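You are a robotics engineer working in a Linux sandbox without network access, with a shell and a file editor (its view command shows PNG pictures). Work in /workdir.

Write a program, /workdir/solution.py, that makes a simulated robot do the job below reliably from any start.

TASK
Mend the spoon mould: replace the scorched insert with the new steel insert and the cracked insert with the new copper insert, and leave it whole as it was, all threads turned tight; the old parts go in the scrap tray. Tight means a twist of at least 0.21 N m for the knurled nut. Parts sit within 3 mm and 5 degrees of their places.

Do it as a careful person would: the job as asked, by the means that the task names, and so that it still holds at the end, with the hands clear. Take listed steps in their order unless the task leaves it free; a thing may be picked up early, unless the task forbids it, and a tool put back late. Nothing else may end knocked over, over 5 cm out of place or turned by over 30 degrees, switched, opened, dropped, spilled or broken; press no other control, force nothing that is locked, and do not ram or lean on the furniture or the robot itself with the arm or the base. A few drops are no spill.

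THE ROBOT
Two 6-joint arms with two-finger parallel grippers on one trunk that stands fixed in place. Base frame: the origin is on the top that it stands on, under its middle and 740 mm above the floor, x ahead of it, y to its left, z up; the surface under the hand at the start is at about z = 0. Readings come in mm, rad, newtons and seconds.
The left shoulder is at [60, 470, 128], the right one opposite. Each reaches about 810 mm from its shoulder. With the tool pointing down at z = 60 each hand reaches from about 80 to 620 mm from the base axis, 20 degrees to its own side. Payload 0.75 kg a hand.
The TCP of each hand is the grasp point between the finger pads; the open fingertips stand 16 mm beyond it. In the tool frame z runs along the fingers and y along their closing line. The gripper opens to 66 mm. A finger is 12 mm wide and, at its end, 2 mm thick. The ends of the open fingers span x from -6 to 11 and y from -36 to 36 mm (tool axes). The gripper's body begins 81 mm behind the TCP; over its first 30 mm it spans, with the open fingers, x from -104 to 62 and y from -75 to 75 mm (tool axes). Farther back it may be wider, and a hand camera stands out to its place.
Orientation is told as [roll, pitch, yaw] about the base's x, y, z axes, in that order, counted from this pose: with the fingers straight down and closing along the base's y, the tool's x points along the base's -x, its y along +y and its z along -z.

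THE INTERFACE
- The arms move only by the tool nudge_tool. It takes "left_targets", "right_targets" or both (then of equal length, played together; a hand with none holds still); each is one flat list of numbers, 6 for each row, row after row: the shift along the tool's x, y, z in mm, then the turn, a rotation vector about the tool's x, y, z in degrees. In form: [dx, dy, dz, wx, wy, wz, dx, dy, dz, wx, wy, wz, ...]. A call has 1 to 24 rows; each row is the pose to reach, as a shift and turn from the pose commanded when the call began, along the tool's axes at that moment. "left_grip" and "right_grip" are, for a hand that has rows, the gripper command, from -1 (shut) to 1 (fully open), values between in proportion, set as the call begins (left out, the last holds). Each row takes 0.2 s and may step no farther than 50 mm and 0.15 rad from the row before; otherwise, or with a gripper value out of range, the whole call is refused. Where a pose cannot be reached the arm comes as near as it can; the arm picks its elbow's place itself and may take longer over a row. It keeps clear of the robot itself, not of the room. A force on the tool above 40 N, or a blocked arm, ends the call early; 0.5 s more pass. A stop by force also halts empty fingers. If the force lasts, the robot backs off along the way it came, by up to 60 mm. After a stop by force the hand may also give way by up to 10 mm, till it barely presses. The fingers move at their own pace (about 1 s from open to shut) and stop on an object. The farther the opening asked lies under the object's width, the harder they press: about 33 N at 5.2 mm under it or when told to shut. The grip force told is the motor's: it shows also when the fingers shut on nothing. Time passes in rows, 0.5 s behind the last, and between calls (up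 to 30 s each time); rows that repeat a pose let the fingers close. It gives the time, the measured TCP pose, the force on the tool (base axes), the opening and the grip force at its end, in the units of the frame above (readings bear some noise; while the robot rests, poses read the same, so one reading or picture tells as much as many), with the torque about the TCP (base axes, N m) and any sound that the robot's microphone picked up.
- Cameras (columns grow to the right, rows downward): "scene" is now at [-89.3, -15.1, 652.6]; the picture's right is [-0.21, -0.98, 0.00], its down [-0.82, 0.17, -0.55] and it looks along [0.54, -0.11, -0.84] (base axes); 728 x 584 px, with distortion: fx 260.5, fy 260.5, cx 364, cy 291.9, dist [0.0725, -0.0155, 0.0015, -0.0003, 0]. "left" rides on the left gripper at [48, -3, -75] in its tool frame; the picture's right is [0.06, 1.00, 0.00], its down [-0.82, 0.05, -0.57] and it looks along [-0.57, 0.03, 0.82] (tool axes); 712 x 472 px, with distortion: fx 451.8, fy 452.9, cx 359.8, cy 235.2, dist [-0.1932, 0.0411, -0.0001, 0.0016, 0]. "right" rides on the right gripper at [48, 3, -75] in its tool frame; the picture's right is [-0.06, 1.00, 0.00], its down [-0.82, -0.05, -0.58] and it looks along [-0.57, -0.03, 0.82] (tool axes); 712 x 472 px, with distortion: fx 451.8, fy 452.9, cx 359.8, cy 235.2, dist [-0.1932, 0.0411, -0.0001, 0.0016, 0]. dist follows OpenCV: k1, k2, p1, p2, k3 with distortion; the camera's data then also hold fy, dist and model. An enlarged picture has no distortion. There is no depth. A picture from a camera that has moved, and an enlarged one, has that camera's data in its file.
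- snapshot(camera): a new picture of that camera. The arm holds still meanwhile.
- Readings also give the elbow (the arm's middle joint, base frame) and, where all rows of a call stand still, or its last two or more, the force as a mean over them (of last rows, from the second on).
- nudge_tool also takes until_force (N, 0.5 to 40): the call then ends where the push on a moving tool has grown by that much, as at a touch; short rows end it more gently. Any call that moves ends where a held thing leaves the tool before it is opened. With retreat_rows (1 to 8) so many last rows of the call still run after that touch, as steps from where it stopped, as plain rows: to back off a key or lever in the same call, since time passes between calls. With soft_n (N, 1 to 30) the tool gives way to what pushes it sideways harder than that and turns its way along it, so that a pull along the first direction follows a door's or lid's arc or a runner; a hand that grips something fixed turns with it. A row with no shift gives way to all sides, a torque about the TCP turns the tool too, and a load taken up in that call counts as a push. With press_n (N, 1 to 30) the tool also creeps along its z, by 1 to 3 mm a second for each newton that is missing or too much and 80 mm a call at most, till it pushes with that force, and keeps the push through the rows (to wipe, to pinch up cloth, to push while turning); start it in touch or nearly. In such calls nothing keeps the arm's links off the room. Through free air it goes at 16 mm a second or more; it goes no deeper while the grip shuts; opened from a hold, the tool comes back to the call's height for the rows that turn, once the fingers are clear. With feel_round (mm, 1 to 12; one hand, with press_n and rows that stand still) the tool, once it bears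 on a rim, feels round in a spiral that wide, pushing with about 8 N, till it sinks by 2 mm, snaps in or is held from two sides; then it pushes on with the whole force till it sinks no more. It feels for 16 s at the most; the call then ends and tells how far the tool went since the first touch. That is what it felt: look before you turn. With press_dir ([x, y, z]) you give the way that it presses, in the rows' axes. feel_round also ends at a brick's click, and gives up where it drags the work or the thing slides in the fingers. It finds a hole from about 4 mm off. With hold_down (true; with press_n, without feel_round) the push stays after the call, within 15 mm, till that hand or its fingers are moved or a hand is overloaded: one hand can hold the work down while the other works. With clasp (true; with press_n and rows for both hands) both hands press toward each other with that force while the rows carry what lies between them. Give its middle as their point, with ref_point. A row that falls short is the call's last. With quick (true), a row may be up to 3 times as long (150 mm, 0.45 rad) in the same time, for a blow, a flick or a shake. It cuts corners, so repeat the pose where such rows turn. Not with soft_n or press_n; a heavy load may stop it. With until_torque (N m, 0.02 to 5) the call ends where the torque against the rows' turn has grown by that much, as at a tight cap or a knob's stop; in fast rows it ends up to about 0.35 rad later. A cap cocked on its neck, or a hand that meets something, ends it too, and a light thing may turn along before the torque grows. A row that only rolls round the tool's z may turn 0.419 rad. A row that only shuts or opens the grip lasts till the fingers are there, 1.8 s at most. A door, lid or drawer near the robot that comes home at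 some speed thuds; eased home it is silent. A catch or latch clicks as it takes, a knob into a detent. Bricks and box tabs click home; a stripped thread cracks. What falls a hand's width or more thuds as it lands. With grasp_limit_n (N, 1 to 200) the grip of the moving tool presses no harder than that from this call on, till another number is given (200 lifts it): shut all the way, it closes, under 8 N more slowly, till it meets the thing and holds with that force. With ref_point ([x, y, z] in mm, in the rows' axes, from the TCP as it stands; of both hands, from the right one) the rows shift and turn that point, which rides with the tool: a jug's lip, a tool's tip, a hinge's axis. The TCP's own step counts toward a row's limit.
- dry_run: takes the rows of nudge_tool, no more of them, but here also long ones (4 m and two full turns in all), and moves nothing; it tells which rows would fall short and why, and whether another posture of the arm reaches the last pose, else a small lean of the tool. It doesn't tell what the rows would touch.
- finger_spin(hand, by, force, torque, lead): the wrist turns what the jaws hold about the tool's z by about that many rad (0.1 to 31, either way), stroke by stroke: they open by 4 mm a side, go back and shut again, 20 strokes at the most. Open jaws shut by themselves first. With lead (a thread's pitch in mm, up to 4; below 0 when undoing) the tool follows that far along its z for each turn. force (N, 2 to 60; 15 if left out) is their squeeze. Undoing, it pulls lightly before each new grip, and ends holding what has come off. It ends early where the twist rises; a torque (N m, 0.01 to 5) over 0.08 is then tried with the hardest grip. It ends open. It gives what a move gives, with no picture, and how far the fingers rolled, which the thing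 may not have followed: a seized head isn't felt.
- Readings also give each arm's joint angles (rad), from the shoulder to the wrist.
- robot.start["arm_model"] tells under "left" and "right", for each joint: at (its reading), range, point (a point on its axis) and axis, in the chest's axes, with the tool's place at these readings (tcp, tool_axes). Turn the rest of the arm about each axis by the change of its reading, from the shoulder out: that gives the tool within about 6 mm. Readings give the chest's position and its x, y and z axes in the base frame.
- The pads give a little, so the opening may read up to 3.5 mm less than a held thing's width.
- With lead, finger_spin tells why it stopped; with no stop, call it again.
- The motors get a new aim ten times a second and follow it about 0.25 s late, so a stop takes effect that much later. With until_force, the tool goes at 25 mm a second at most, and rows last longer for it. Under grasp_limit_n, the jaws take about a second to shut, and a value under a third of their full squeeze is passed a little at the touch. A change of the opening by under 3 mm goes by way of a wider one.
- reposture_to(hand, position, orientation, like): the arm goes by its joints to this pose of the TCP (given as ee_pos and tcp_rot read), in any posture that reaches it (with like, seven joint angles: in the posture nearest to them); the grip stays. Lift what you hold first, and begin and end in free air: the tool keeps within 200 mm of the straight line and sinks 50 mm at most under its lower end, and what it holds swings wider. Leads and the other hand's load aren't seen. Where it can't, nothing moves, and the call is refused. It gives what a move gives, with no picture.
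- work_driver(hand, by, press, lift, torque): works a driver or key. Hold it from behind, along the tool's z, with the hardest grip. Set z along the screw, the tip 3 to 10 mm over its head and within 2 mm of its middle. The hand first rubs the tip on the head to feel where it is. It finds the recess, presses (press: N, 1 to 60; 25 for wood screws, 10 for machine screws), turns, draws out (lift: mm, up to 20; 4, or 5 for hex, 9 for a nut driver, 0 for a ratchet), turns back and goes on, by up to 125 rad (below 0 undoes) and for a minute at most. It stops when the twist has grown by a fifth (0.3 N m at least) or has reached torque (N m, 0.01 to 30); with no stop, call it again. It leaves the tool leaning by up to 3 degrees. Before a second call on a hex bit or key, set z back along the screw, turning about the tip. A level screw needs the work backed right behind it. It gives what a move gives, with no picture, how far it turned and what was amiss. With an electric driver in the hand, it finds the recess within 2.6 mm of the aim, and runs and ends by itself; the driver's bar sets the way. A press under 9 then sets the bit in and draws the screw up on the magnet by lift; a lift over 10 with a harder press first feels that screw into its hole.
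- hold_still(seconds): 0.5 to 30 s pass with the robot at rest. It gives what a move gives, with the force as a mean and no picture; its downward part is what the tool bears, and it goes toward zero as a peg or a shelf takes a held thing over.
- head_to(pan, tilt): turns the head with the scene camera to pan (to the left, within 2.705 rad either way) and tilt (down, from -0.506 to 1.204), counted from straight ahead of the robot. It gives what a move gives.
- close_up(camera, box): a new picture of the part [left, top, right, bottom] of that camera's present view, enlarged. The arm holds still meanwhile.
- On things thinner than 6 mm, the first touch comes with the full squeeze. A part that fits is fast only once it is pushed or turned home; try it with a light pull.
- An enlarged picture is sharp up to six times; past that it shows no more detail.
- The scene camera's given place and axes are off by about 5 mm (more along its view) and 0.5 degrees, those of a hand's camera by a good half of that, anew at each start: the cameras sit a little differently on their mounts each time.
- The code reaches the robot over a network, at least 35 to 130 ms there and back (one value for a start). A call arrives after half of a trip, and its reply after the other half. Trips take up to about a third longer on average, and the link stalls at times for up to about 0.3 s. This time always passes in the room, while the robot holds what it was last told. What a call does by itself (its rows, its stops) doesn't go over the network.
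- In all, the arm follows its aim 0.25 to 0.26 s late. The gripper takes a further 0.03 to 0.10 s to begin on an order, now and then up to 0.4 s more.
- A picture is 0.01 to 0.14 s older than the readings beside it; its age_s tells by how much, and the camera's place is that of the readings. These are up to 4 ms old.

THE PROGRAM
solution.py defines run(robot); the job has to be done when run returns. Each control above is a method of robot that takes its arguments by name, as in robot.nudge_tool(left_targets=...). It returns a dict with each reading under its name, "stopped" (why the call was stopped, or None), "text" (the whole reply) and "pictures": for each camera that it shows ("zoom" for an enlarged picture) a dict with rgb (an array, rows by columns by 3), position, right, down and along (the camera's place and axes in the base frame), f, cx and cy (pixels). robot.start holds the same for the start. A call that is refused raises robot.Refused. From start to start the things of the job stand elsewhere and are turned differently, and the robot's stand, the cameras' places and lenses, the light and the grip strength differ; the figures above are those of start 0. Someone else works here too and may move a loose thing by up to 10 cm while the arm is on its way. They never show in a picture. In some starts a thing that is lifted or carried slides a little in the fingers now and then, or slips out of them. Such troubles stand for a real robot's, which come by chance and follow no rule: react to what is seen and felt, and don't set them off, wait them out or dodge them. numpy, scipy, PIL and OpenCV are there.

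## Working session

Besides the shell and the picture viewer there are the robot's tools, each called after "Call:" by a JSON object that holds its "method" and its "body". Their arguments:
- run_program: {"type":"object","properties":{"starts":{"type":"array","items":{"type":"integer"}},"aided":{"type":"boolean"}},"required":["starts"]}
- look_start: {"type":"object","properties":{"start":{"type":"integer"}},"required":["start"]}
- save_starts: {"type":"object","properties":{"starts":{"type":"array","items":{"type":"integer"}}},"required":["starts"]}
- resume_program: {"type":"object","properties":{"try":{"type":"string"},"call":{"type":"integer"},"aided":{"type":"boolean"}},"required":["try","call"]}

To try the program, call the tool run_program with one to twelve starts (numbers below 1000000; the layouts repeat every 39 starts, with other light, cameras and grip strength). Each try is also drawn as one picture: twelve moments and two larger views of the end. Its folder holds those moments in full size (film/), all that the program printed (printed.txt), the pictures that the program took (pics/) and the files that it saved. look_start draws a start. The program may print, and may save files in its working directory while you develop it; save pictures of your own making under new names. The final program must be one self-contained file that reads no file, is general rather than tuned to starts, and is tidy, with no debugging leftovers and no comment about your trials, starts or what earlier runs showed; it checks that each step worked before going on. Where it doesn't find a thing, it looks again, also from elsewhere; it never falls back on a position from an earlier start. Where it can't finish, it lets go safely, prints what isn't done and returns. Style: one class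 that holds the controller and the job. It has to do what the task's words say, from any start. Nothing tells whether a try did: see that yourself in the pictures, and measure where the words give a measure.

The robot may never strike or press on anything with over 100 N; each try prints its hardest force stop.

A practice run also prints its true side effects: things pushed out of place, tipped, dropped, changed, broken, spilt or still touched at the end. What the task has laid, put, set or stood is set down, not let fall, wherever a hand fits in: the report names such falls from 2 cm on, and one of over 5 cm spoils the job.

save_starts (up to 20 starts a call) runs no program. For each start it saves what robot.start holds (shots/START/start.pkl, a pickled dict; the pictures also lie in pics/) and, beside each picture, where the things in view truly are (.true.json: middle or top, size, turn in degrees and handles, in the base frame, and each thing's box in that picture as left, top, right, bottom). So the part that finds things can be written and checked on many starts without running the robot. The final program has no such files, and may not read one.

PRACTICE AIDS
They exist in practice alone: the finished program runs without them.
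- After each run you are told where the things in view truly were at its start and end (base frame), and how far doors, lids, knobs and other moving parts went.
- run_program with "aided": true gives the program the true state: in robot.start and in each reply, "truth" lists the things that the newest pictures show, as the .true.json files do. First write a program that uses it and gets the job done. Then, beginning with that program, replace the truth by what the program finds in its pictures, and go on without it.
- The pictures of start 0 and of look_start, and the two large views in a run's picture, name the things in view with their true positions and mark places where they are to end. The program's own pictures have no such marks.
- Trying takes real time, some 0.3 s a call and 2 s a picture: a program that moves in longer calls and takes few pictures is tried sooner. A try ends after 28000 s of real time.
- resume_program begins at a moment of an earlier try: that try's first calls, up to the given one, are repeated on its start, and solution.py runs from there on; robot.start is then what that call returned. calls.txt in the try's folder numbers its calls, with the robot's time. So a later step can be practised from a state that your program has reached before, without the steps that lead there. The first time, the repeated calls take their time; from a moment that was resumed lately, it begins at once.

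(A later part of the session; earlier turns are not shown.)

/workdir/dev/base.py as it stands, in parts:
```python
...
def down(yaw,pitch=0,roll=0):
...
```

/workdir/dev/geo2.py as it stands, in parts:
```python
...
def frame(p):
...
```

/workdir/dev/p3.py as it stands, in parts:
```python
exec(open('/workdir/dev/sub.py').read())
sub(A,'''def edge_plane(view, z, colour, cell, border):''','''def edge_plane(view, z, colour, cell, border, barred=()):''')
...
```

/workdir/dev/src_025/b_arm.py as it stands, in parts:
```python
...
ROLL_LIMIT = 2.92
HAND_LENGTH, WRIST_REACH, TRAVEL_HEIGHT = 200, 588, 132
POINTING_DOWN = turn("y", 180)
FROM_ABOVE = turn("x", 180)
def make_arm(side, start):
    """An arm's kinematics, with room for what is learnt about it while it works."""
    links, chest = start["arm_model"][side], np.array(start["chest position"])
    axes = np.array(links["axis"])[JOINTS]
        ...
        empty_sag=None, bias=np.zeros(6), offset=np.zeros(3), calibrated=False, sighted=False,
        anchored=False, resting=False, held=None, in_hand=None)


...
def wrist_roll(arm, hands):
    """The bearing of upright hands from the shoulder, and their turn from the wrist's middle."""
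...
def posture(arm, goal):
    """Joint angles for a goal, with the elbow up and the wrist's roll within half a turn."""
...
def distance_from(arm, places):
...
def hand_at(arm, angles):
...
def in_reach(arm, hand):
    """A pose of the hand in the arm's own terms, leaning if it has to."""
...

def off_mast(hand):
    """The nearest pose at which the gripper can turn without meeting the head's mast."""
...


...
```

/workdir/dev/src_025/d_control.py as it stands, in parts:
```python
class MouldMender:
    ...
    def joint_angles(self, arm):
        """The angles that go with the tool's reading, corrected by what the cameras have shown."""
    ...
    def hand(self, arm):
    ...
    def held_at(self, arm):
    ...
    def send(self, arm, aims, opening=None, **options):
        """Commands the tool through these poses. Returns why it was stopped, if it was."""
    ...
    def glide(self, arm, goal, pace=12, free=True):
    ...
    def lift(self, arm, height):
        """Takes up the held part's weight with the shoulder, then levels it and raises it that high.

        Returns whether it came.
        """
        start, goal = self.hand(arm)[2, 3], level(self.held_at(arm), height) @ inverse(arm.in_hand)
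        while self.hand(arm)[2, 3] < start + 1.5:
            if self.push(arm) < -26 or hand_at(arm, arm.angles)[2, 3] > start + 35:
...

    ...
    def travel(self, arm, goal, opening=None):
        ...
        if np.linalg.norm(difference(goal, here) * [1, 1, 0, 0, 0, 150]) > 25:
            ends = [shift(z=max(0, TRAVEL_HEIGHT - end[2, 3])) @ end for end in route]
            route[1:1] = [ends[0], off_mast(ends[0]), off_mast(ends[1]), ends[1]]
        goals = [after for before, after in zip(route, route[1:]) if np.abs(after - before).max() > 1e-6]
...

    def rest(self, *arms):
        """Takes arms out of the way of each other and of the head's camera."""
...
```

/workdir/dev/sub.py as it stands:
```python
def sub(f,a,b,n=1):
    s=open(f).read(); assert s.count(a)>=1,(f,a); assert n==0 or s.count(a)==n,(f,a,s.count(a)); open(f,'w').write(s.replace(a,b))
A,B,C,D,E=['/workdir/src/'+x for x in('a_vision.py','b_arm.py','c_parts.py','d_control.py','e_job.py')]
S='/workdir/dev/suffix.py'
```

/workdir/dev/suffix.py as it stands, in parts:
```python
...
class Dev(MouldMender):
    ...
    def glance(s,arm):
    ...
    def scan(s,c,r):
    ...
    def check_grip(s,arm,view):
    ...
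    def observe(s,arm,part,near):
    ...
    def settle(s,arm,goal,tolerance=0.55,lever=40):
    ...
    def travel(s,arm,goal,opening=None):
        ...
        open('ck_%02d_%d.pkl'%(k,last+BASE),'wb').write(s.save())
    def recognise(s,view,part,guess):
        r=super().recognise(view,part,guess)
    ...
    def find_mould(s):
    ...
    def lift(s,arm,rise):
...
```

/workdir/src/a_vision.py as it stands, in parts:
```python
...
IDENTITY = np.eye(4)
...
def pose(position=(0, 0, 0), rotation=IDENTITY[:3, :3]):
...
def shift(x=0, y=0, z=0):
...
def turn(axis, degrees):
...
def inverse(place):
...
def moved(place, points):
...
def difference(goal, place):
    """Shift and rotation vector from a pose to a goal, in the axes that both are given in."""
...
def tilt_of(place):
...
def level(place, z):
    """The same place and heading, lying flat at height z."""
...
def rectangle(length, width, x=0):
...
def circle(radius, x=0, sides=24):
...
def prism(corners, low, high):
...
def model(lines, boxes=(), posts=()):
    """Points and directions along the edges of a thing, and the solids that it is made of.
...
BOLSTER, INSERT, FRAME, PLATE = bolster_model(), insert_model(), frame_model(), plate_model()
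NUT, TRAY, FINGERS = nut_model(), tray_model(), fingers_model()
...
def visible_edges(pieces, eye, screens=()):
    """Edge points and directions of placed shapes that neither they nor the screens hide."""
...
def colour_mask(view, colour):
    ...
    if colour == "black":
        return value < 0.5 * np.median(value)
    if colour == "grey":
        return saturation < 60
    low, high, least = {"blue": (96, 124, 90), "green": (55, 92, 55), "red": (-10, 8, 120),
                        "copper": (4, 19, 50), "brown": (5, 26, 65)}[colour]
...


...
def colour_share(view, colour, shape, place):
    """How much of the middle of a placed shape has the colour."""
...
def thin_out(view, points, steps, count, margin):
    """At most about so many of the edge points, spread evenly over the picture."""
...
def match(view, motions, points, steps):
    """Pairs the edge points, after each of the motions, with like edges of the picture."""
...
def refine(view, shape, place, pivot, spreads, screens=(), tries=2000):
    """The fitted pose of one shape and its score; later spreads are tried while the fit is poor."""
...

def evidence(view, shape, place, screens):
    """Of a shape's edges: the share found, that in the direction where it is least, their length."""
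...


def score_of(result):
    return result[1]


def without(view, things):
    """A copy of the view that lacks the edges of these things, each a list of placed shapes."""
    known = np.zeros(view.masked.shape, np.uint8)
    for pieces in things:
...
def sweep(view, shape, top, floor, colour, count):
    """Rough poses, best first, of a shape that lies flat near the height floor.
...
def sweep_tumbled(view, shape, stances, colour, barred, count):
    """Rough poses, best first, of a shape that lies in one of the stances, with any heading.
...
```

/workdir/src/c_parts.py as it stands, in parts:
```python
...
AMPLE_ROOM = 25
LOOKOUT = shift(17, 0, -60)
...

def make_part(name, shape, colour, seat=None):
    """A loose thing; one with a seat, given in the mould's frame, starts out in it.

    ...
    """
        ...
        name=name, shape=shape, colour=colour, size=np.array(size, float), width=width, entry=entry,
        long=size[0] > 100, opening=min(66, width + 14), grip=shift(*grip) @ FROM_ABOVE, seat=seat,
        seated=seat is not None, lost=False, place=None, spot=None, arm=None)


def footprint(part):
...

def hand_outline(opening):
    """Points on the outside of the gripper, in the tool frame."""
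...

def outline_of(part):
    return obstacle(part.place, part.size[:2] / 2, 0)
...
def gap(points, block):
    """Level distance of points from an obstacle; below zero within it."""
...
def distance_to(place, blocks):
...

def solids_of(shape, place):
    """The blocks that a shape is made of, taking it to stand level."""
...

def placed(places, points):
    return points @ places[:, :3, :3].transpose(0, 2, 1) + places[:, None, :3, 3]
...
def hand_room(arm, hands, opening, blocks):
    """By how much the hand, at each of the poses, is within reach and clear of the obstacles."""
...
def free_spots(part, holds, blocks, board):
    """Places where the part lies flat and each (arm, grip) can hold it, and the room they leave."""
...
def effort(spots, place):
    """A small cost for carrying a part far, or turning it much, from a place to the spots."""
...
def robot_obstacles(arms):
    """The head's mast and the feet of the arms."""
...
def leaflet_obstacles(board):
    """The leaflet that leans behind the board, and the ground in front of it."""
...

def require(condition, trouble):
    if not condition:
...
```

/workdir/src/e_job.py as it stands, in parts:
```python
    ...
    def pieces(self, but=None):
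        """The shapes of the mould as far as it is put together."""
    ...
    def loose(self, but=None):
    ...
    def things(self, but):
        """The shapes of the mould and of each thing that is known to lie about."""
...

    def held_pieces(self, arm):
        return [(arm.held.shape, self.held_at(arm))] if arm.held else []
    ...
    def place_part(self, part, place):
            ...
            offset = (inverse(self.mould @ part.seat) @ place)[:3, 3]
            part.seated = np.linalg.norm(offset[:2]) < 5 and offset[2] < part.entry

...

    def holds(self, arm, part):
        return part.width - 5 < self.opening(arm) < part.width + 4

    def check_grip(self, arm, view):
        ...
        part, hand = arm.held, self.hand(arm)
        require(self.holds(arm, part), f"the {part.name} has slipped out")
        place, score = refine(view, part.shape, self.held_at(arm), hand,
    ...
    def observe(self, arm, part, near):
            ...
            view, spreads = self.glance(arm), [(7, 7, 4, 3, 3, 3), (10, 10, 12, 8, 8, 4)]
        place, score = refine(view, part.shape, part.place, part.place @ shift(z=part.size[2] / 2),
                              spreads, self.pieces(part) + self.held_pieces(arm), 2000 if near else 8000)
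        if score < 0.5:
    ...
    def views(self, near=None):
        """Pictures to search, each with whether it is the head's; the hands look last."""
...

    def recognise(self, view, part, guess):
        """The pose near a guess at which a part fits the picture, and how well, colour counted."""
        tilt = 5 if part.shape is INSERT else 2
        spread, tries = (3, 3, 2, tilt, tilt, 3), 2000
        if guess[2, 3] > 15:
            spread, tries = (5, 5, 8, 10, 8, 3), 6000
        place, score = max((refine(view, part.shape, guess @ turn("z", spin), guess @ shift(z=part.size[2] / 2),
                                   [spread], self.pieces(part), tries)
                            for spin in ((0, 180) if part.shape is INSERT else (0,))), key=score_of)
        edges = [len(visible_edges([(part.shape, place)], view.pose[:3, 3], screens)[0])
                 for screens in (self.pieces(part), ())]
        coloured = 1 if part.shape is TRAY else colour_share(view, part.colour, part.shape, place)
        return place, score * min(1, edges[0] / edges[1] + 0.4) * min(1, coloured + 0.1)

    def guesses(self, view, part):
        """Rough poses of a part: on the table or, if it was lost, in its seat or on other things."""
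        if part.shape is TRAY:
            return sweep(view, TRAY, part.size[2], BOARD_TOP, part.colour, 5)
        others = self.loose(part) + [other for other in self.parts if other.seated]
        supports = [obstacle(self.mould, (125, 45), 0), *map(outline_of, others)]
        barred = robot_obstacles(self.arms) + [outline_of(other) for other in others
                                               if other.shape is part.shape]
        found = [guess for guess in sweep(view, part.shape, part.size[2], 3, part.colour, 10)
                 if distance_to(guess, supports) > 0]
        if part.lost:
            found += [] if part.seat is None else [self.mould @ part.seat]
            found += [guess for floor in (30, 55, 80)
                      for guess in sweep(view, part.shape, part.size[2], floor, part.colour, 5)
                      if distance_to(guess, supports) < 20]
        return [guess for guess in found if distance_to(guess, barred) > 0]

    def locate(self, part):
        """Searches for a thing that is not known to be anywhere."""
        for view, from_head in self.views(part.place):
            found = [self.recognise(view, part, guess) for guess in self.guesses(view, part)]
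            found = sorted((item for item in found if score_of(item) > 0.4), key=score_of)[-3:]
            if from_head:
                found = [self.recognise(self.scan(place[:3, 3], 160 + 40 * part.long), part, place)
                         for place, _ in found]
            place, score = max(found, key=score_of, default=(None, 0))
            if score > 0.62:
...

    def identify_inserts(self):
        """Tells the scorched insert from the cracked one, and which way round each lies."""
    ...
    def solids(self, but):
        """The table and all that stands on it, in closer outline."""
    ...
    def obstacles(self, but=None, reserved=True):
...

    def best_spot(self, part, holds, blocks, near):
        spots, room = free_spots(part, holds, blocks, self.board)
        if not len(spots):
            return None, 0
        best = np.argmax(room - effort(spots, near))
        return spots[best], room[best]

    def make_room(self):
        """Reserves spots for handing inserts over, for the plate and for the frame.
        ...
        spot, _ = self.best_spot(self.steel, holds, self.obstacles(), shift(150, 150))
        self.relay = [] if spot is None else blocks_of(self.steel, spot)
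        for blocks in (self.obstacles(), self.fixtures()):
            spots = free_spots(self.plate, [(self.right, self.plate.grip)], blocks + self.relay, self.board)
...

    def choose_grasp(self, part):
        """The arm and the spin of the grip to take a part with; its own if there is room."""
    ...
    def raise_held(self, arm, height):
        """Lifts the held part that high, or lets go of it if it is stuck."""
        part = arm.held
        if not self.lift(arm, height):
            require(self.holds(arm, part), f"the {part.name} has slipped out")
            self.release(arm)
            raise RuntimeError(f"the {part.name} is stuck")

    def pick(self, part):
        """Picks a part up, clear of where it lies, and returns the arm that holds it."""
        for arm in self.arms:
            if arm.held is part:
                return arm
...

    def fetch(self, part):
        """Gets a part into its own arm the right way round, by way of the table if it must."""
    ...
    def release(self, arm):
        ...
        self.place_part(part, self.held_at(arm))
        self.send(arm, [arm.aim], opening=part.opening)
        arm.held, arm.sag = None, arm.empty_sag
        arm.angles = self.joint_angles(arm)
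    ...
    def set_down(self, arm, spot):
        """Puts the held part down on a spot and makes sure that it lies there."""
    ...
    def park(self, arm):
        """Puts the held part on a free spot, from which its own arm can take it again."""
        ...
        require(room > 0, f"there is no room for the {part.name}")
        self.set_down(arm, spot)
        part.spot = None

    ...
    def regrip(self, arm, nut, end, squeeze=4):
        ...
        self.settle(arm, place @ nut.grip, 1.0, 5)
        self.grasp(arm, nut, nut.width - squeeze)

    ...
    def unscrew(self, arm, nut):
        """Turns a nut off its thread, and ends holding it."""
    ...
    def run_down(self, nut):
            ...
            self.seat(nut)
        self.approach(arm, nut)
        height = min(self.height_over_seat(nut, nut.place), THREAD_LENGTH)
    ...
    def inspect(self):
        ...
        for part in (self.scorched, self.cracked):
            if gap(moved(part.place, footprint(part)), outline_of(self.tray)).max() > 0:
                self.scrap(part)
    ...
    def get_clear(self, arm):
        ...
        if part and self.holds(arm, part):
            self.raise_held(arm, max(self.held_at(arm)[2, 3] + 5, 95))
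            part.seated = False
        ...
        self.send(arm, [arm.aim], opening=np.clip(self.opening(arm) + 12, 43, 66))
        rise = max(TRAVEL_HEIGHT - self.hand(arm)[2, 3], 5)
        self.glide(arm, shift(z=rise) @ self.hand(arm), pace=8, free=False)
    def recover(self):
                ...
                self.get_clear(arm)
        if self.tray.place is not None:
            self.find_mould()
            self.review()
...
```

```bash
cd /workdir; cat > dev/p4.py <<'E'
exec(open('/workdir/dev/sub.py').read())
# ---- vision
sub(A,"return value < 0.5 * np.median(value)","return value < 0.7 * np.median(value)")
sub(A,"return saturation < 60","return saturation < 85")
sub(A,'"blue": (96, 124, 90)','"blue": (96, 124, 65)')
s=open(A).read()
a,b=s.index("def evidence("),s.index("def score_of(")
s=s[:a]+'''def evidence(view, points, steps):
    """The share of these edges that a picture shows, and that in the direction where it is least."""
    points, steps = moved(inverse(view.pose), points), steps @ view.pose[:3, :3]
    pairs = match(view, IDENTITY[None], *thin_out(view, points, steps, 2000, 0))
    found = (pairs.weight * np.exp(-pairs.distance2 / 3.4))[0]
    weights = (pairs.across[0] @ np.array(circle(1)).T) ** 4 * pairs.seen.T
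    return found.sum() / max(20, pairs.seen.sum()), (found @ weights / (weights.sum(0) + 1)).min()


'''+s[b:]
open(A,'w').write(s)

# ---- arm
sub(B,"HAND_LENGTH, WRIST_REACH, TRAVEL_HEIGHT = 200, 588, 132","HAND_LENGTH, WRIST_REACH, CLEAR_HEIGHT = 200, 588, 105")
sub(B,"anchored=False, resting=False, held=None, in_hand=None)","anchored=False, resting=False, held=None, in_hand=None, width=0, makeshift=False)")
sub(B,'''def off_mast(hand):''','''def can_reach(arm, hand):
    """Whether the hand gets to a pose with little lean, a bent wrist and no joint at its end."""
    angles = posture(arm, in_reach(arm, hand))
    spare = np.minimum(angles - arm.limits[:, 0], arm.limits[:, 1] - angles)
    return (np.linalg.norm(difference(hand, hand_at(arm, angles)) * [1, 1, 1, 10, 10, 10]) < 1.5
            and spare.min() > 0.12 and angles[4] > 0.4)


def off_mast(hand):''')

# ---- parts
s=open(C).read()
a,b=s.index("def hand_outline("),s.index("def outline_of(")
s=s[:a]+'''def middle_of(part):
    return shift(z=part.size[2] / 2)


def opening_for(width):
    return min(66, width + 14)


def hand_outline(opening):
    """A few points on the outside of the gripper, in the tool frame."""
    fingers = [(x, opening / 2 + 2 + 0.43 * (16 - z), z) for x in (-6, 11) for z in (16, 6, -6, -20)]
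    points = np.array(fingers + [(x, opening / 2 + 42, -30) for x in (-25, 25)]
                      + [(-35, 75, -81), (35, 75, -81), (62, 20, -66), (-80, 25, -81), (-125, 25, -81),
                         (-45, 45, -200), (45, 45, -200)])
    return np.vstack([points, points * [1, -1, 1]])


def obstacle(place, half, top, radius=0, bottom=-np.inf):
    """An upright block of that half size, grown all round by the radius."""
    return SimpleNamespace(place=level(place, 0), half=np.array(half), top=top, radius=radius, bottom=bottom)


'''+s[b:]
a,b=s.index("def solids_of("),s.index("def placed(")
s=s[:a]+s[b:]
a=s.index("def require(")
s=s[:a]+s[a:]+'''

# ---------------------------------------------------------------- parts that have tumbled

def solids_of(shape, place):
    """The blocks that a placed shape is made of; a tilted one is boxed in as a whole."""
    if tilt_of(place) > 5:
        points = moved(inverse(level(place, 0)) @ place, shape.points)
        low, high = points.min(0), points.max(0)
        return [obstacle(level(place, 0) @ pose((low + high) / 2), (high - low)[:2] / 2, high[2])]
    z = place[2, 3]
    return ([obstacle(place @ shift(x, y), (length / 2, width / 2), z + high, 0, z + low)
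             for length, width, low, high, x, y in shape.boxes]
            + [obstacle(place @ shift(x), (0, 0), z + high, radius, z + low)
               for radius, low, high, x in shape.posts])


def air(points, blocks):
    """How far points are from the nearest of the obstacles; below zero within one."""
    nearest, z = np.inf, points[..., 2]
    for block in blocks:
        upright = np.maximum(z - block.top, block.bottom - z)
        nearest = np.minimum(nearest, np.maximum(gap(points, block), upright))
    return nearest


def stances_of(part):
    """Ways in which a dropped part can lie, apart from its heading."""
    pitches = [0] if part.shape is NUT else [0, 12] if part.long else range(0, 90, 20)
    most = 80 if part.shape is FRAME else 180
    return [turn("y", pitch) @ turn("x", roll) for pitch in pitches
            for roll in np.arange(-most, most, 20 / np.cos(np.radians(pitch)))]


def brought_to_rest(shape, place, eye, blocks):
    """The poses, on the line of sight through a pose, at which the shape lies on something."""
    ray = (eye - place[:3, 3]) / (eye - place[:3, 3])[2]
    places = np.array([shift(*ray * rise) @ place for rise in range(80, -50, -2)])
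    points = np.vstack([shape.points[::3] * [scale, scale, 1] for scale in (1, 0.6, 0.25)])
    sunk = (air(placed(places, points), blocks) < -2).mean(1)
    first, last = np.argmax(sunk > 0), np.flatnonzero(sunk < 0.02).max(initial=0)
    return places[[first, last] if last > first + 5 else [(first + last) // 2]]


def pinches(part):
    """Each width at which the fingers can close on a part, with the grips that do so."""
    flatwise, ends = turn("x", 90), (-22, 0, 22)
    if part.shape is NUT:
        middles = {29: [shift(z=z) @ turn("z", yaw) for z in (8, 13) for yaw in range(0, 180, 15)]}
    elif part.long:
        middles = {56: [shift(x, 0, 8) for x in ends],
                   16: [shift(x, y, 8) @ flatwise for x in ends for y in (-18, 18)]}
    else:
        middles = {34: [shift(x, 0, 14) for x in ends], 42: [shift(x, 0, 7) for x in ends],
                   23: [shift(x, y, 11.5) @ flatwise for x in ends for y in (-7, 7)]}
    swings = np.array([turn("z", spin) @ turn("y", angle) @ shift(-3.5, 0, -12)
                       for spin in (0, 180) for angle in range(0, 360, 10)])
    return [(width, np.concatenate([middle @ swings for middle in some])) for width, some in middles.items()]


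def hand_skin(width):
    """Points all over the gripper and the room it closes through, and the margin each needs."""
    opening = opening_for(width)
    fingers = [(x, side * y, 16 - back) for back in range(0, 50, 5) for side in (-1, 1)
               for x in np.linspace(-1.5 - 0.36 * back, 8.5 + 0.2 * back, 3)
               for y in np.linspace(width / 2 + 1 + 0.1 * back, opening / 2 + 2 + 0.43 * back, 4)]
    body = [line for length, breadth, x, low, high in (
        (50, opening + 84, 0, -81, -32), (70, 150, 0, -111, -81), (32, 40, 46, -111, -66),
        (90, 50, -80, -111, -81), (90, 90, 0, -200, -111))
        for line in prism(rectangle(length, breadth, x), low, high)]
    points = np.vstack([fingers, model(body).points[::10]])
    return points, 0.05 * np.linalg.norm(points[:, ::2] - [3.5, 16], axis=1)


def hand_air(hands, width, blocks):
    """How far the open hand, at each of the poses, stays from the obstacles."""
    points, margins = hand_skin(width)
    return (air(placed(hands, points), blocks) - margins).min(1)


def way_in(hands, width, blocks):
    """The same for the whole way from which the hand comes to each of the poses."""
    return np.min([hand_air(hands @ back, width, blocks) for back in (IDENTITY, shift(z=-25), LOOKOUT)], axis=0)


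def righting(part, grips, width):
    """For each grip, the stance nearest to upright in which the hand can put the part down.

    Also returns a cost for how far that stance and the hand are from upright.
    """
    lean, bearing = (np.radians(values.ravel()) for values in np.mgrid[0:86:3, 0:360:10])
    downs = np.c_[np.sin(lean) * np.cos(bearing), np.sin(lean) * np.sin(bearing), np.cos(lean)]
    points, margins = hand_skin(width)
    hand_depth = (downs @ points.T + margins).max(1)
    stances, costs = [], []
    for grip in grips:
        in_part = downs @ grip[:3, :3].T
        depth = (in_part @ part.shape.points[::3].T).max(1)
        tilt = np.degrees(np.arccos(np.clip(-in_part[:, 2], -1, 1)))
        cost = tilt + 0.3 * np.degrees(lean) + 100 * np.maximum(hand_depth + 1 - depth + in_part @ grip[:3, 3], 0)
        best = np.argmin(cost)
        tipping = pose(rotation=Rotation.align_vectors([(0, 0, -1)], [in_part[best]])[0].as_matrix())
        stances.append(shift(*-(tipping @ middle_of(part))[:2, 3], depth[best]) @ tipping)
        costs.append(cost[best])
    return stances, np.array(costs)
'''
s=s.replace("opening=min(66, width + 14), grip","opening=opening_for(width), grip")
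s=s.replace('''def opening_for(width):
    return min(66, width + 14)


''','').replace("def make_part(",'''def opening_for(width):
    return min(66, width + 14)


def make_part(''')
open(C,'w').write(s)

# ---- control
sub(D,'''        """Takes up the held part's weight with the shoulder, then levels it and raises it that high.

        Returns whether it came.
        """
        start, goal = self.hand(arm)[2, 3], level(self.held_at(arm), height) @ inverse(arm.in_hand)
''','''        """Takes up the held part's weight with the shoulder, then raises it that high.

        A part in its proper grip is levelled on the way. Returns whether it came.
        """
        start, place = self.hand(arm)[2, 3], self.held_at(arm)
        if arm.makeshift:
            goal = shift(z=height - moved(place, arm.held.shape.points)[:, 2].min()) @ self.hand(arm)
        else:
            goal = level(place, height) @ inverse(arm.in_hand)
''')
sub(D,'''            ends = [shift(z=max(0, TRAVEL_HEIGHT - end[2, 3])) @ end for end in route]
''','''            points = np.vstack([hand_outline(66), (0, 0, 27),
                                *([moved(arm.in_hand, arm.held.shape.points)] if arm.held else [])])
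            height = CLEAR_HEIGHT - min((points @ end[2, :3]).min() for end in route)
            ends = [shift(z=max(0, height - end[2, 3])) @ end for end in route]
''')

# ---- job
sub(E,"part.seated = np.linalg.norm(offset[:2]) < 5 and offset[2] < part.entry","part.seated = np.linalg.norm(offset[:2]) < 5 and offset[2] < part.entry and tilt_of(place) < 15")
sub(E,'''    def held_pieces(self, arm):''','''    def screens(self, part):
        return sum(self.things(part), [])

    def held_pieces(self, arm):''')
sub(E,'''    def holds(self, arm, part):
        return part.width - 5 < self.opening(arm) < part.width + 4''','''    def holds(self, arm):
        return arm.width - 5 < self.opening(arm) < arm.width + 4''')
sub(E,"self.holds(arm, part)","self.holds(arm)",0)
sub(E,'''        place, score = refine(view, part.shape, part.place, part.place @ shift(z=part.size[2] / 2),
                              spreads, self.pieces(part) + self.held_pieces(arm), 2000 if near else 8000)''','''        place, score = refine(view, part.shape, part.place, part.place @ middle_of(part), spreads,
                              self.screens(part) + self.held_pieces(arm), 2000 if near else 8000)''')
s=open(E).read()
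a,b=s.index("    def recognise("),s.index("    def identify_inserts(")
s=s[:a]+'''    def recognise(self, view, part, guess):
        """The pose near a guess that best explains the picture, its score, and how much it explains."""
        spread, twins = (3, 3, 2, 2, 2, 3), [IDENTITY]
        if part.shape is INSERT:
            spread, twins = (3, 3, 2, 5, 5, 3), [IDENTITY, turn("z", 180)]
        if part.lost and part.shape is not TRAY:
            spread = (4, 4, 5, 10, 5, 3) if part.long else (3, 3, 4, 9, 9, 9)
            twins += [shift(z=16) @ FROM_ABOVE] * (part.shape is PLATE)
        found, eye = [], view.pose[:3, 3]
        for twin in twins:
            place, _ = refine(view, part.shape, guess @ twin, guess @ middle_of(part), [spread],
                              self.screens(part), 3000)
            points, steps = visible_edges([(part.shape, place)], eye, self.screens(part))
            in_sight = len(points) / len(visible_edges([(part.shape, place)], eye)[0])
            coloured = colour_share(view, part.colour, part.shape, place)
            score = np.mean(evidence(view, points, steps)) * min(1, in_sight + 0.4) * min(1, 0.2 + 2 * coloured)
            found.append((place, score, (score - 0.45) * len(points)))
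        return max(found, key=merit_of)

    def guesses(self, view, part):
        """Rough poses of a part: flat on the table or, if it was lost, in its seat or anyhow."""
        barred = robot_obstacles(self.arms) + leaflet_obstacles(self.board)[1:]
        found = sweep(view, part.shape, part.size[2], 4, part.colour, 10)
        if part.lost and part.shape is not TRAY:
            found += [] if part.seat is None else [self.mould @ part.seat]
            for guess in sweep_tumbled(view, part.shape, stances_of(part), part.colour, barred, 14):
                found.extend(brought_to_rest(part.shape, guess, view.pose[:3, 3], self.solids(part)))
        return [guess for guess in found if distance_to(guess, robot_obstacles(self.arms)) > 0]

    def search(self, part):
        """Looks for a part among the edges that nothing else explains. Returns whether it is found."""
        for view, from_head in self.views(part.place):
            strange, found = without(view, self.things(part)), []
            for guess in self.guesses(strange, part):
                place, score, _ = result = self.recognise(view, part, guess)
                edges = visible_edges([(part.shape, place)], view.pose[:3, 3], self.screens(part))
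                if score > 0.35 and evidence(strange, *edges)[1] > 0.25:
                    found.append(result)
            found = sorted(found, key=merit_of)[-3:]
            if from_head:
                found = [self.recognise(self.scan(place[:3, 3], 160 + 40 * part.long), part, place)
                         for place, _, _ in found]
            place, score, _ = max(found, key=merit_of, default=(None, 0, 0))
            if score > 0.58:
                if part.shape is not INSERT and part.place is not None and place[:, 0] @ part.place[:, 0] < 0:
                    place = place @ turn("z", 180)
                self.place_part(part, place)
                return True
        return False

    def locate(self, part):
        require(self.search(part), f"the {part.name} is not found")

    def review(self):
        """Makes sure that the loose things still lie where they did, and looks for those that don't."""
        for part in sorted([self.tray, *self.loose()], key=lambda part: not part.lost):
            self.rest(*self.arms)
            if not part.lost:
                view = self.scan(part.place[:3, 3], 160 + 40 * part.long)
                part.lost = score_of(self.recognise(view, part, part.place)) < 0.52
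            if part.lost:
                self.search(part)

'''+s[b:]
a,b=s.index("    def best_spot("),s.index("    def make_room(")
s=s[:a]+'''    def best_spot(self, part, holds, blocks, near):
        spots, room = free_spots(part, holds, blocks, self.board)
        for best in np.argsort(effort(spots, near) - room):
            if all(can_reach(arm, spots[best] @ grip) for arm, grip in holds):
                return spots[best], room[best]
        return None, 0

'''+s[b:]
a,b=s.index("    def choose_grasp("),s.index("    def fetch(")
s=s[:a]+'''    def proper_grasp(self, part):
        """The arm and the grip to take an upright part with from above, its own arm if there is room."""
        if part.seated:
            return part.arm, part.grip
        spins = np.arange(0, 360, 30 if part.shape is NUT else 180)
        hands = np.array([part.place @ turn("z", spin) @ part.grip for spin in spins])
        free = way_in(hands, part.width, self.solids(part)) > 0.5
        options = []
        for arm in self.arms:
            room = np.minimum(hand_room(arm, hands, part.opening, self.obstacles(part, False)), AMPLE_ROOM)
            direct = (arm is part.arm) & ((spins == 0) | (part.shape is NUT)) & (room > 0)
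            worth = room + 100 * direct - 0.5 * np.abs(wrist_roll(arm, hands)[1])
            options += [(worth[index], arm, spins[index]) for index in np.flatnonzero(free)
                        if can_reach(arm, hands[index])]
        if not options or tilt_of(part.place) > 15:
            return None
        _, arm, spin = max(options, key=lambda option: option[0])
        if part.shape is NUT:
            part.place, spin = part.place @ turn("z", spin), 0
        return arm, turn("z", spin) @ part.grip

    def makeshift_grasp(self, part):
        """The arm, grip and width that best serve to get a tumbled or cramped part out and upright."""
        options = []
        for width, grips in pinches(part):
            grips = grips[(part.place @ grips)[:, 2, 2] < -0.5]
            grips = grips[hand_air(grips, width, solids_of(part.shape, IDENTITY)) > 0.5]
            room = way_in(part.place @ grips, width, self.solids(part))
            grips, room = grips[room > -1.5], room[room > -1.5]
            costs = (righting(part, grips, width)[1] + 0.3 * np.abs((grips @ shift(z=12))[:, 0, 3])
                     + 20 * np.arccos(-(part.place @ grips)[:, 2, 2].clip(-1, 1))
                     + 4 * np.maximum(5 - room, 0) + 30 * np.maximum(1 - room, 0))
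            options += [(cost + self.chance.normal(0, 2), grip, width) for cost, grip in zip(costs, grips)]
        for _, grip, width in sorted(options, key=lambda option: option[0]):
            for arm in sorted(self.arms, key=lambda arm: distance_from(arm, part.place)):
                if can_reach(arm, part.place @ grip) and can_reach(arm, part.place @ grip @ LOOKOUT):
                    return arm, grip, width
        return None

    def approach(self, arm, part, grip, opening):
        """Brings the open fingers round a part, looking at it from far and from near."""
        if part.seated and part.shape is NUT:
            part.place = level(self.mould @ part.seat, part.place[2, 3])
        self.travel(arm, part.place @ grip @ LOOKOUT, opening)
        self.observe(arm, part, near=False)
        self.glide(arm, part.place @ grip @ shift(z=-27))
        self.observe(arm, part, near=True)
        self.settle(arm, part.place @ grip @ shift(z=-22), 1.5)
        self.glide(arm, part.place @ grip, pace=6)
        self.settle(arm, part.place @ grip, 0.8)

    def grasp(self, arm, part, width, opening=0):
        arm.width = width
        self.send(arm, [arm.aim], opening)
        require(self.holds(arm), f"the fingers did not close on the {part.name}")
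        arm.angles = self.joint_angles(arm)

    def entry_height(self, part):
        return (self.mould @ part.seat)[2, 3] + part.entry

    def raise_held(self, arm, height):
        """Lifts the held part that high, or lets go of it if it is stuck."""
        part = arm.held
        if not self.lift(arm, height):
            require(self.holds(arm), f"the {part.name} has slipped out")
            self.release(arm)
            raise RuntimeError(f"the {part.name} is stuck")

    def take(self, part, arm, grip, width=None):
        """Grasps a part and lifts it clear of where it lies; with a width, in a makeshift grip."""
        arm.makeshift, width = width is not None, width or part.width
        self.approach(arm, part, grip, opening_for(width))
        if part.seated and part.shape is NUT:
            self.unscrew(arm, part)
        else:
            self.grasp(arm, part, width)
        arm.held, arm.in_hand, arm.empty_sag = part, inverse(self.hand(arm)) @ part.place, arm.sag
        underside = moved(part.place, footprint(part))[:, 2].max()
        self.raise_held(arm, 18 + (self.entry_height(part) if part.seated else underside))
        part.seated = False
        require(self.holds(arm), f"the {part.name} has slipped out")
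        return arm

    def free(self, part):
        """Takes away the nearest of the loose things that keep the fingers from a part."""
        points = moved(part.place, part.shape.points)
        for other in sorted(self.loose(part), key=lambda other: gap(points, outline_of(other)).min()):
            grasp = not other.lost and gap(points, outline_of(other)).min() < 40 and self.proper_grasp(other)
            if grasp:
                return self.park(self.take(other, *grasp))
        raise RuntimeError(f"the fingers can't get at the {part.name}")

    def pick(self, part):
        """Picks a part up, after setting it upright if need be, and returns the arm that holds it."""
        for _ in range(6):
            for arm in self.arms:
                if arm.held is part and not arm.makeshift:
                    return arm
                if arm.held:
                    self.park(arm)
            if part.lost:
                self.locate(part)
            grasp = self.proper_grasp(part) or self.makeshift_grasp(part)
            if grasp:
                self.take(part, *grasp)
            else:
                self.free(part)
        raise RuntimeError(f"the {part.name} can't be set upright")

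'''+s[b:]
open(E,'w').write(s)
sub(A,'''def score_of(result):
    return result[1]
''','''def score_of(result):
    return result[1]


def merit_of(result):
    return result[2]
''')
sub(D,"        self.relay = []\n","        self.relay, self.chance = [], np.random.default_rng(0)\n")
sub(E,"self.send(arm, [arm.aim], opening=part.opening)\n        arm.held, arm.sag","self.send(arm, [arm.aim], opening=opening_for(arm.width))\n        arm.held, arm.sag")
sub(E,'''        self.release(arm)
        self.observe(arm, part, near=False)
''','''        self.release(arm)
        if tilt_of(spot) > 10:
            part.lost = True
            self.locate(part)
        else:
            self.observe(arm, part, near=False)
''')
sub(E,'''        part = arm.held
        holds = [(arm, inverse(arm.in_hand)), (part.arm, part.grip)]
''','''        part, stance = arm.held, IDENTITY
        if arm.makeshift:
            self.check_grip(arm, self.glance(arm))
            stance = righting(part, [inverse(arm.in_hand)], arm.width)[0][0]
        holds = [(arm, stance @ inverse(arm.in_hand)), (part.arm, part.grip)]
''')
sub(E,"        self.set_down(arm, spot)\n        part.spot = None","        self.set_down(arm, spot @ stance)\n        part.spot = None")
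sub(E,"self.grasp(arm, nut, nut.width - squeeze)","self.grasp(arm, nut, nut.width, nut.width - squeeze)")
sub(E,"self.approach(arm, nut)","self.approach(arm, nut, nut.grip, nut.opening)",0)
sub(E,"            if gap(moved(part.place, footprint(part)), outline_of(self.tray)).max() > 0:","            if part.lost or gap(moved(part.place, footprint(part)), outline_of(self.tray)).max() > 0:")
sub(E,"            self.raise_held(arm, max(self.held_at(arm)[2, 3] + 5, 95))","            self.raise_held(arm, max(self.held_at(arm)[2, 3] + 5, CLEAR_HEIGHT - 10))")
sub(E,"rise = max(TRAVEL_HEIGHT - self.hand(arm)[2, 3], 5)","rise = max(CLEAR_HEIGHT + 25 - self.hand(arm)[2, 3], 5)")
sub(E,"        if self.tray.place is not None:\n            self.find_mould()","        if self.tray.place is not None:\n            self.find_mould()")
E
python dev/p4.py && python dev/build.py final && grep -n "TRAVEL_HEIGHT\|choose_grasp" src/* dev/suffix.py
```

```text
(no output)
```

```bash
cd /workdir; wc -l src/*; grep -c "def makeshift_grasp\|def search\|def righting\|def sweep_tumbled" solution.py; grep -n "def \(locate\|recognise\|lift\|observe\|drive\|search\)" dev/suffix.py; sed -n '/def fetch/,/def height_over_seat/p' src/e_job.py
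```

```text
  564 src/a_vision.py
  163 src/b_arm.py
  261 src/c_parts.py
  215 src/d_control.py
  705 src/e_job.py
 1908 total
4
73:    def observe(s,arm,part,near):
76:    def locate(s,part):
91:    def drive(s,arm,path,free,opening=None):
105:    def recognise(s,view,part,guess):
124:    def lift(s,arm,rise):
    def fetch(self, part):
        """Gets a part into its own arm the right way round, by way of the table if it must."""
        for _ in range(3):
            arm = self.pick(part)
            seen = self.check_grip(arm, self.glance(arm))
            askew = difference(arm.in_hand @ part.grip, IDENTITY)
            if seen and arm is part.arm and np.linalg.norm(askew[3:]) < 0.2:
                return arm
            self.park(arm)
        raise RuntimeError(f"the {part.name} can't be taken the right way round")

    def release(self, arm):
        part = arm.held
        self.relax(arm)
        self.place_part(part, self.held_at(arm))
        self.send(arm, [arm.aim], opening=opening_for(arm.width))
        arm.held, arm.sag = None, arm.empty_sag
        arm.angles = self.joint_angles(arm)
        self.glide(arm, self.hand(arm) @ shift(z=-40), pace=8)

    def set_down(self, arm, spot):
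        """Puts the held part down on a spot and makes sure that it lies there."""
        part = arm.held
        self.travel(arm, shift(z=25) @ spot @ inverse(arm.in_hand))
        self.check_grip(arm, self.glance(arm))
        self.glide(arm, shift(z=10) @ spot @ inverse(arm.in_hand))
        self.feel(arm, plan(arm, [shift(z=-14) @ spot @ inverse(arm.in_hand)], 3), push=8)
        require(self.held_at(arm)[2, 3] < spot[2, 3] + 8, f"the {part.name} met something where it was to lie")
        self.release(arm)
        if tilt_of(spot) > 10:
            part.lost = True
            self.locate(part)
        else:
            self.observe(arm, part, near=False)

    def park(self, arm):
        """Puts the held part on a free spot, from which its own arm can take it again."""
        part, stance = arm.held, IDENTITY
        if arm.makeshift:
            self.check_grip(arm, self.glance(arm))
            stance = righting(part, [inverse(arm.in_hand)], arm.width)[0][0]
        holds = [(arm, stance @ inverse(arm.in_hand)), (part.arm, part.grip)]
        near = shift(x=-100) @ self.held_at(arm) if part.spot is None else part.spot
        spot, room = self.best_spot(part, holds, self.obstacles(part) + self.relay, near)
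        if room < 14:
            spot, room = self.best_spot(part, holds, self.obstacles(part), near)
        if room < 5:
            spot, room = self.best_spot(part, holds, self.obstacles(part, False), near)
        require(room > 0, f"there is no room for the {part.name}")
        self.set_down(arm, spot @ stance)
        part.spot = None

    def height_over_seat(self, part, place):
```

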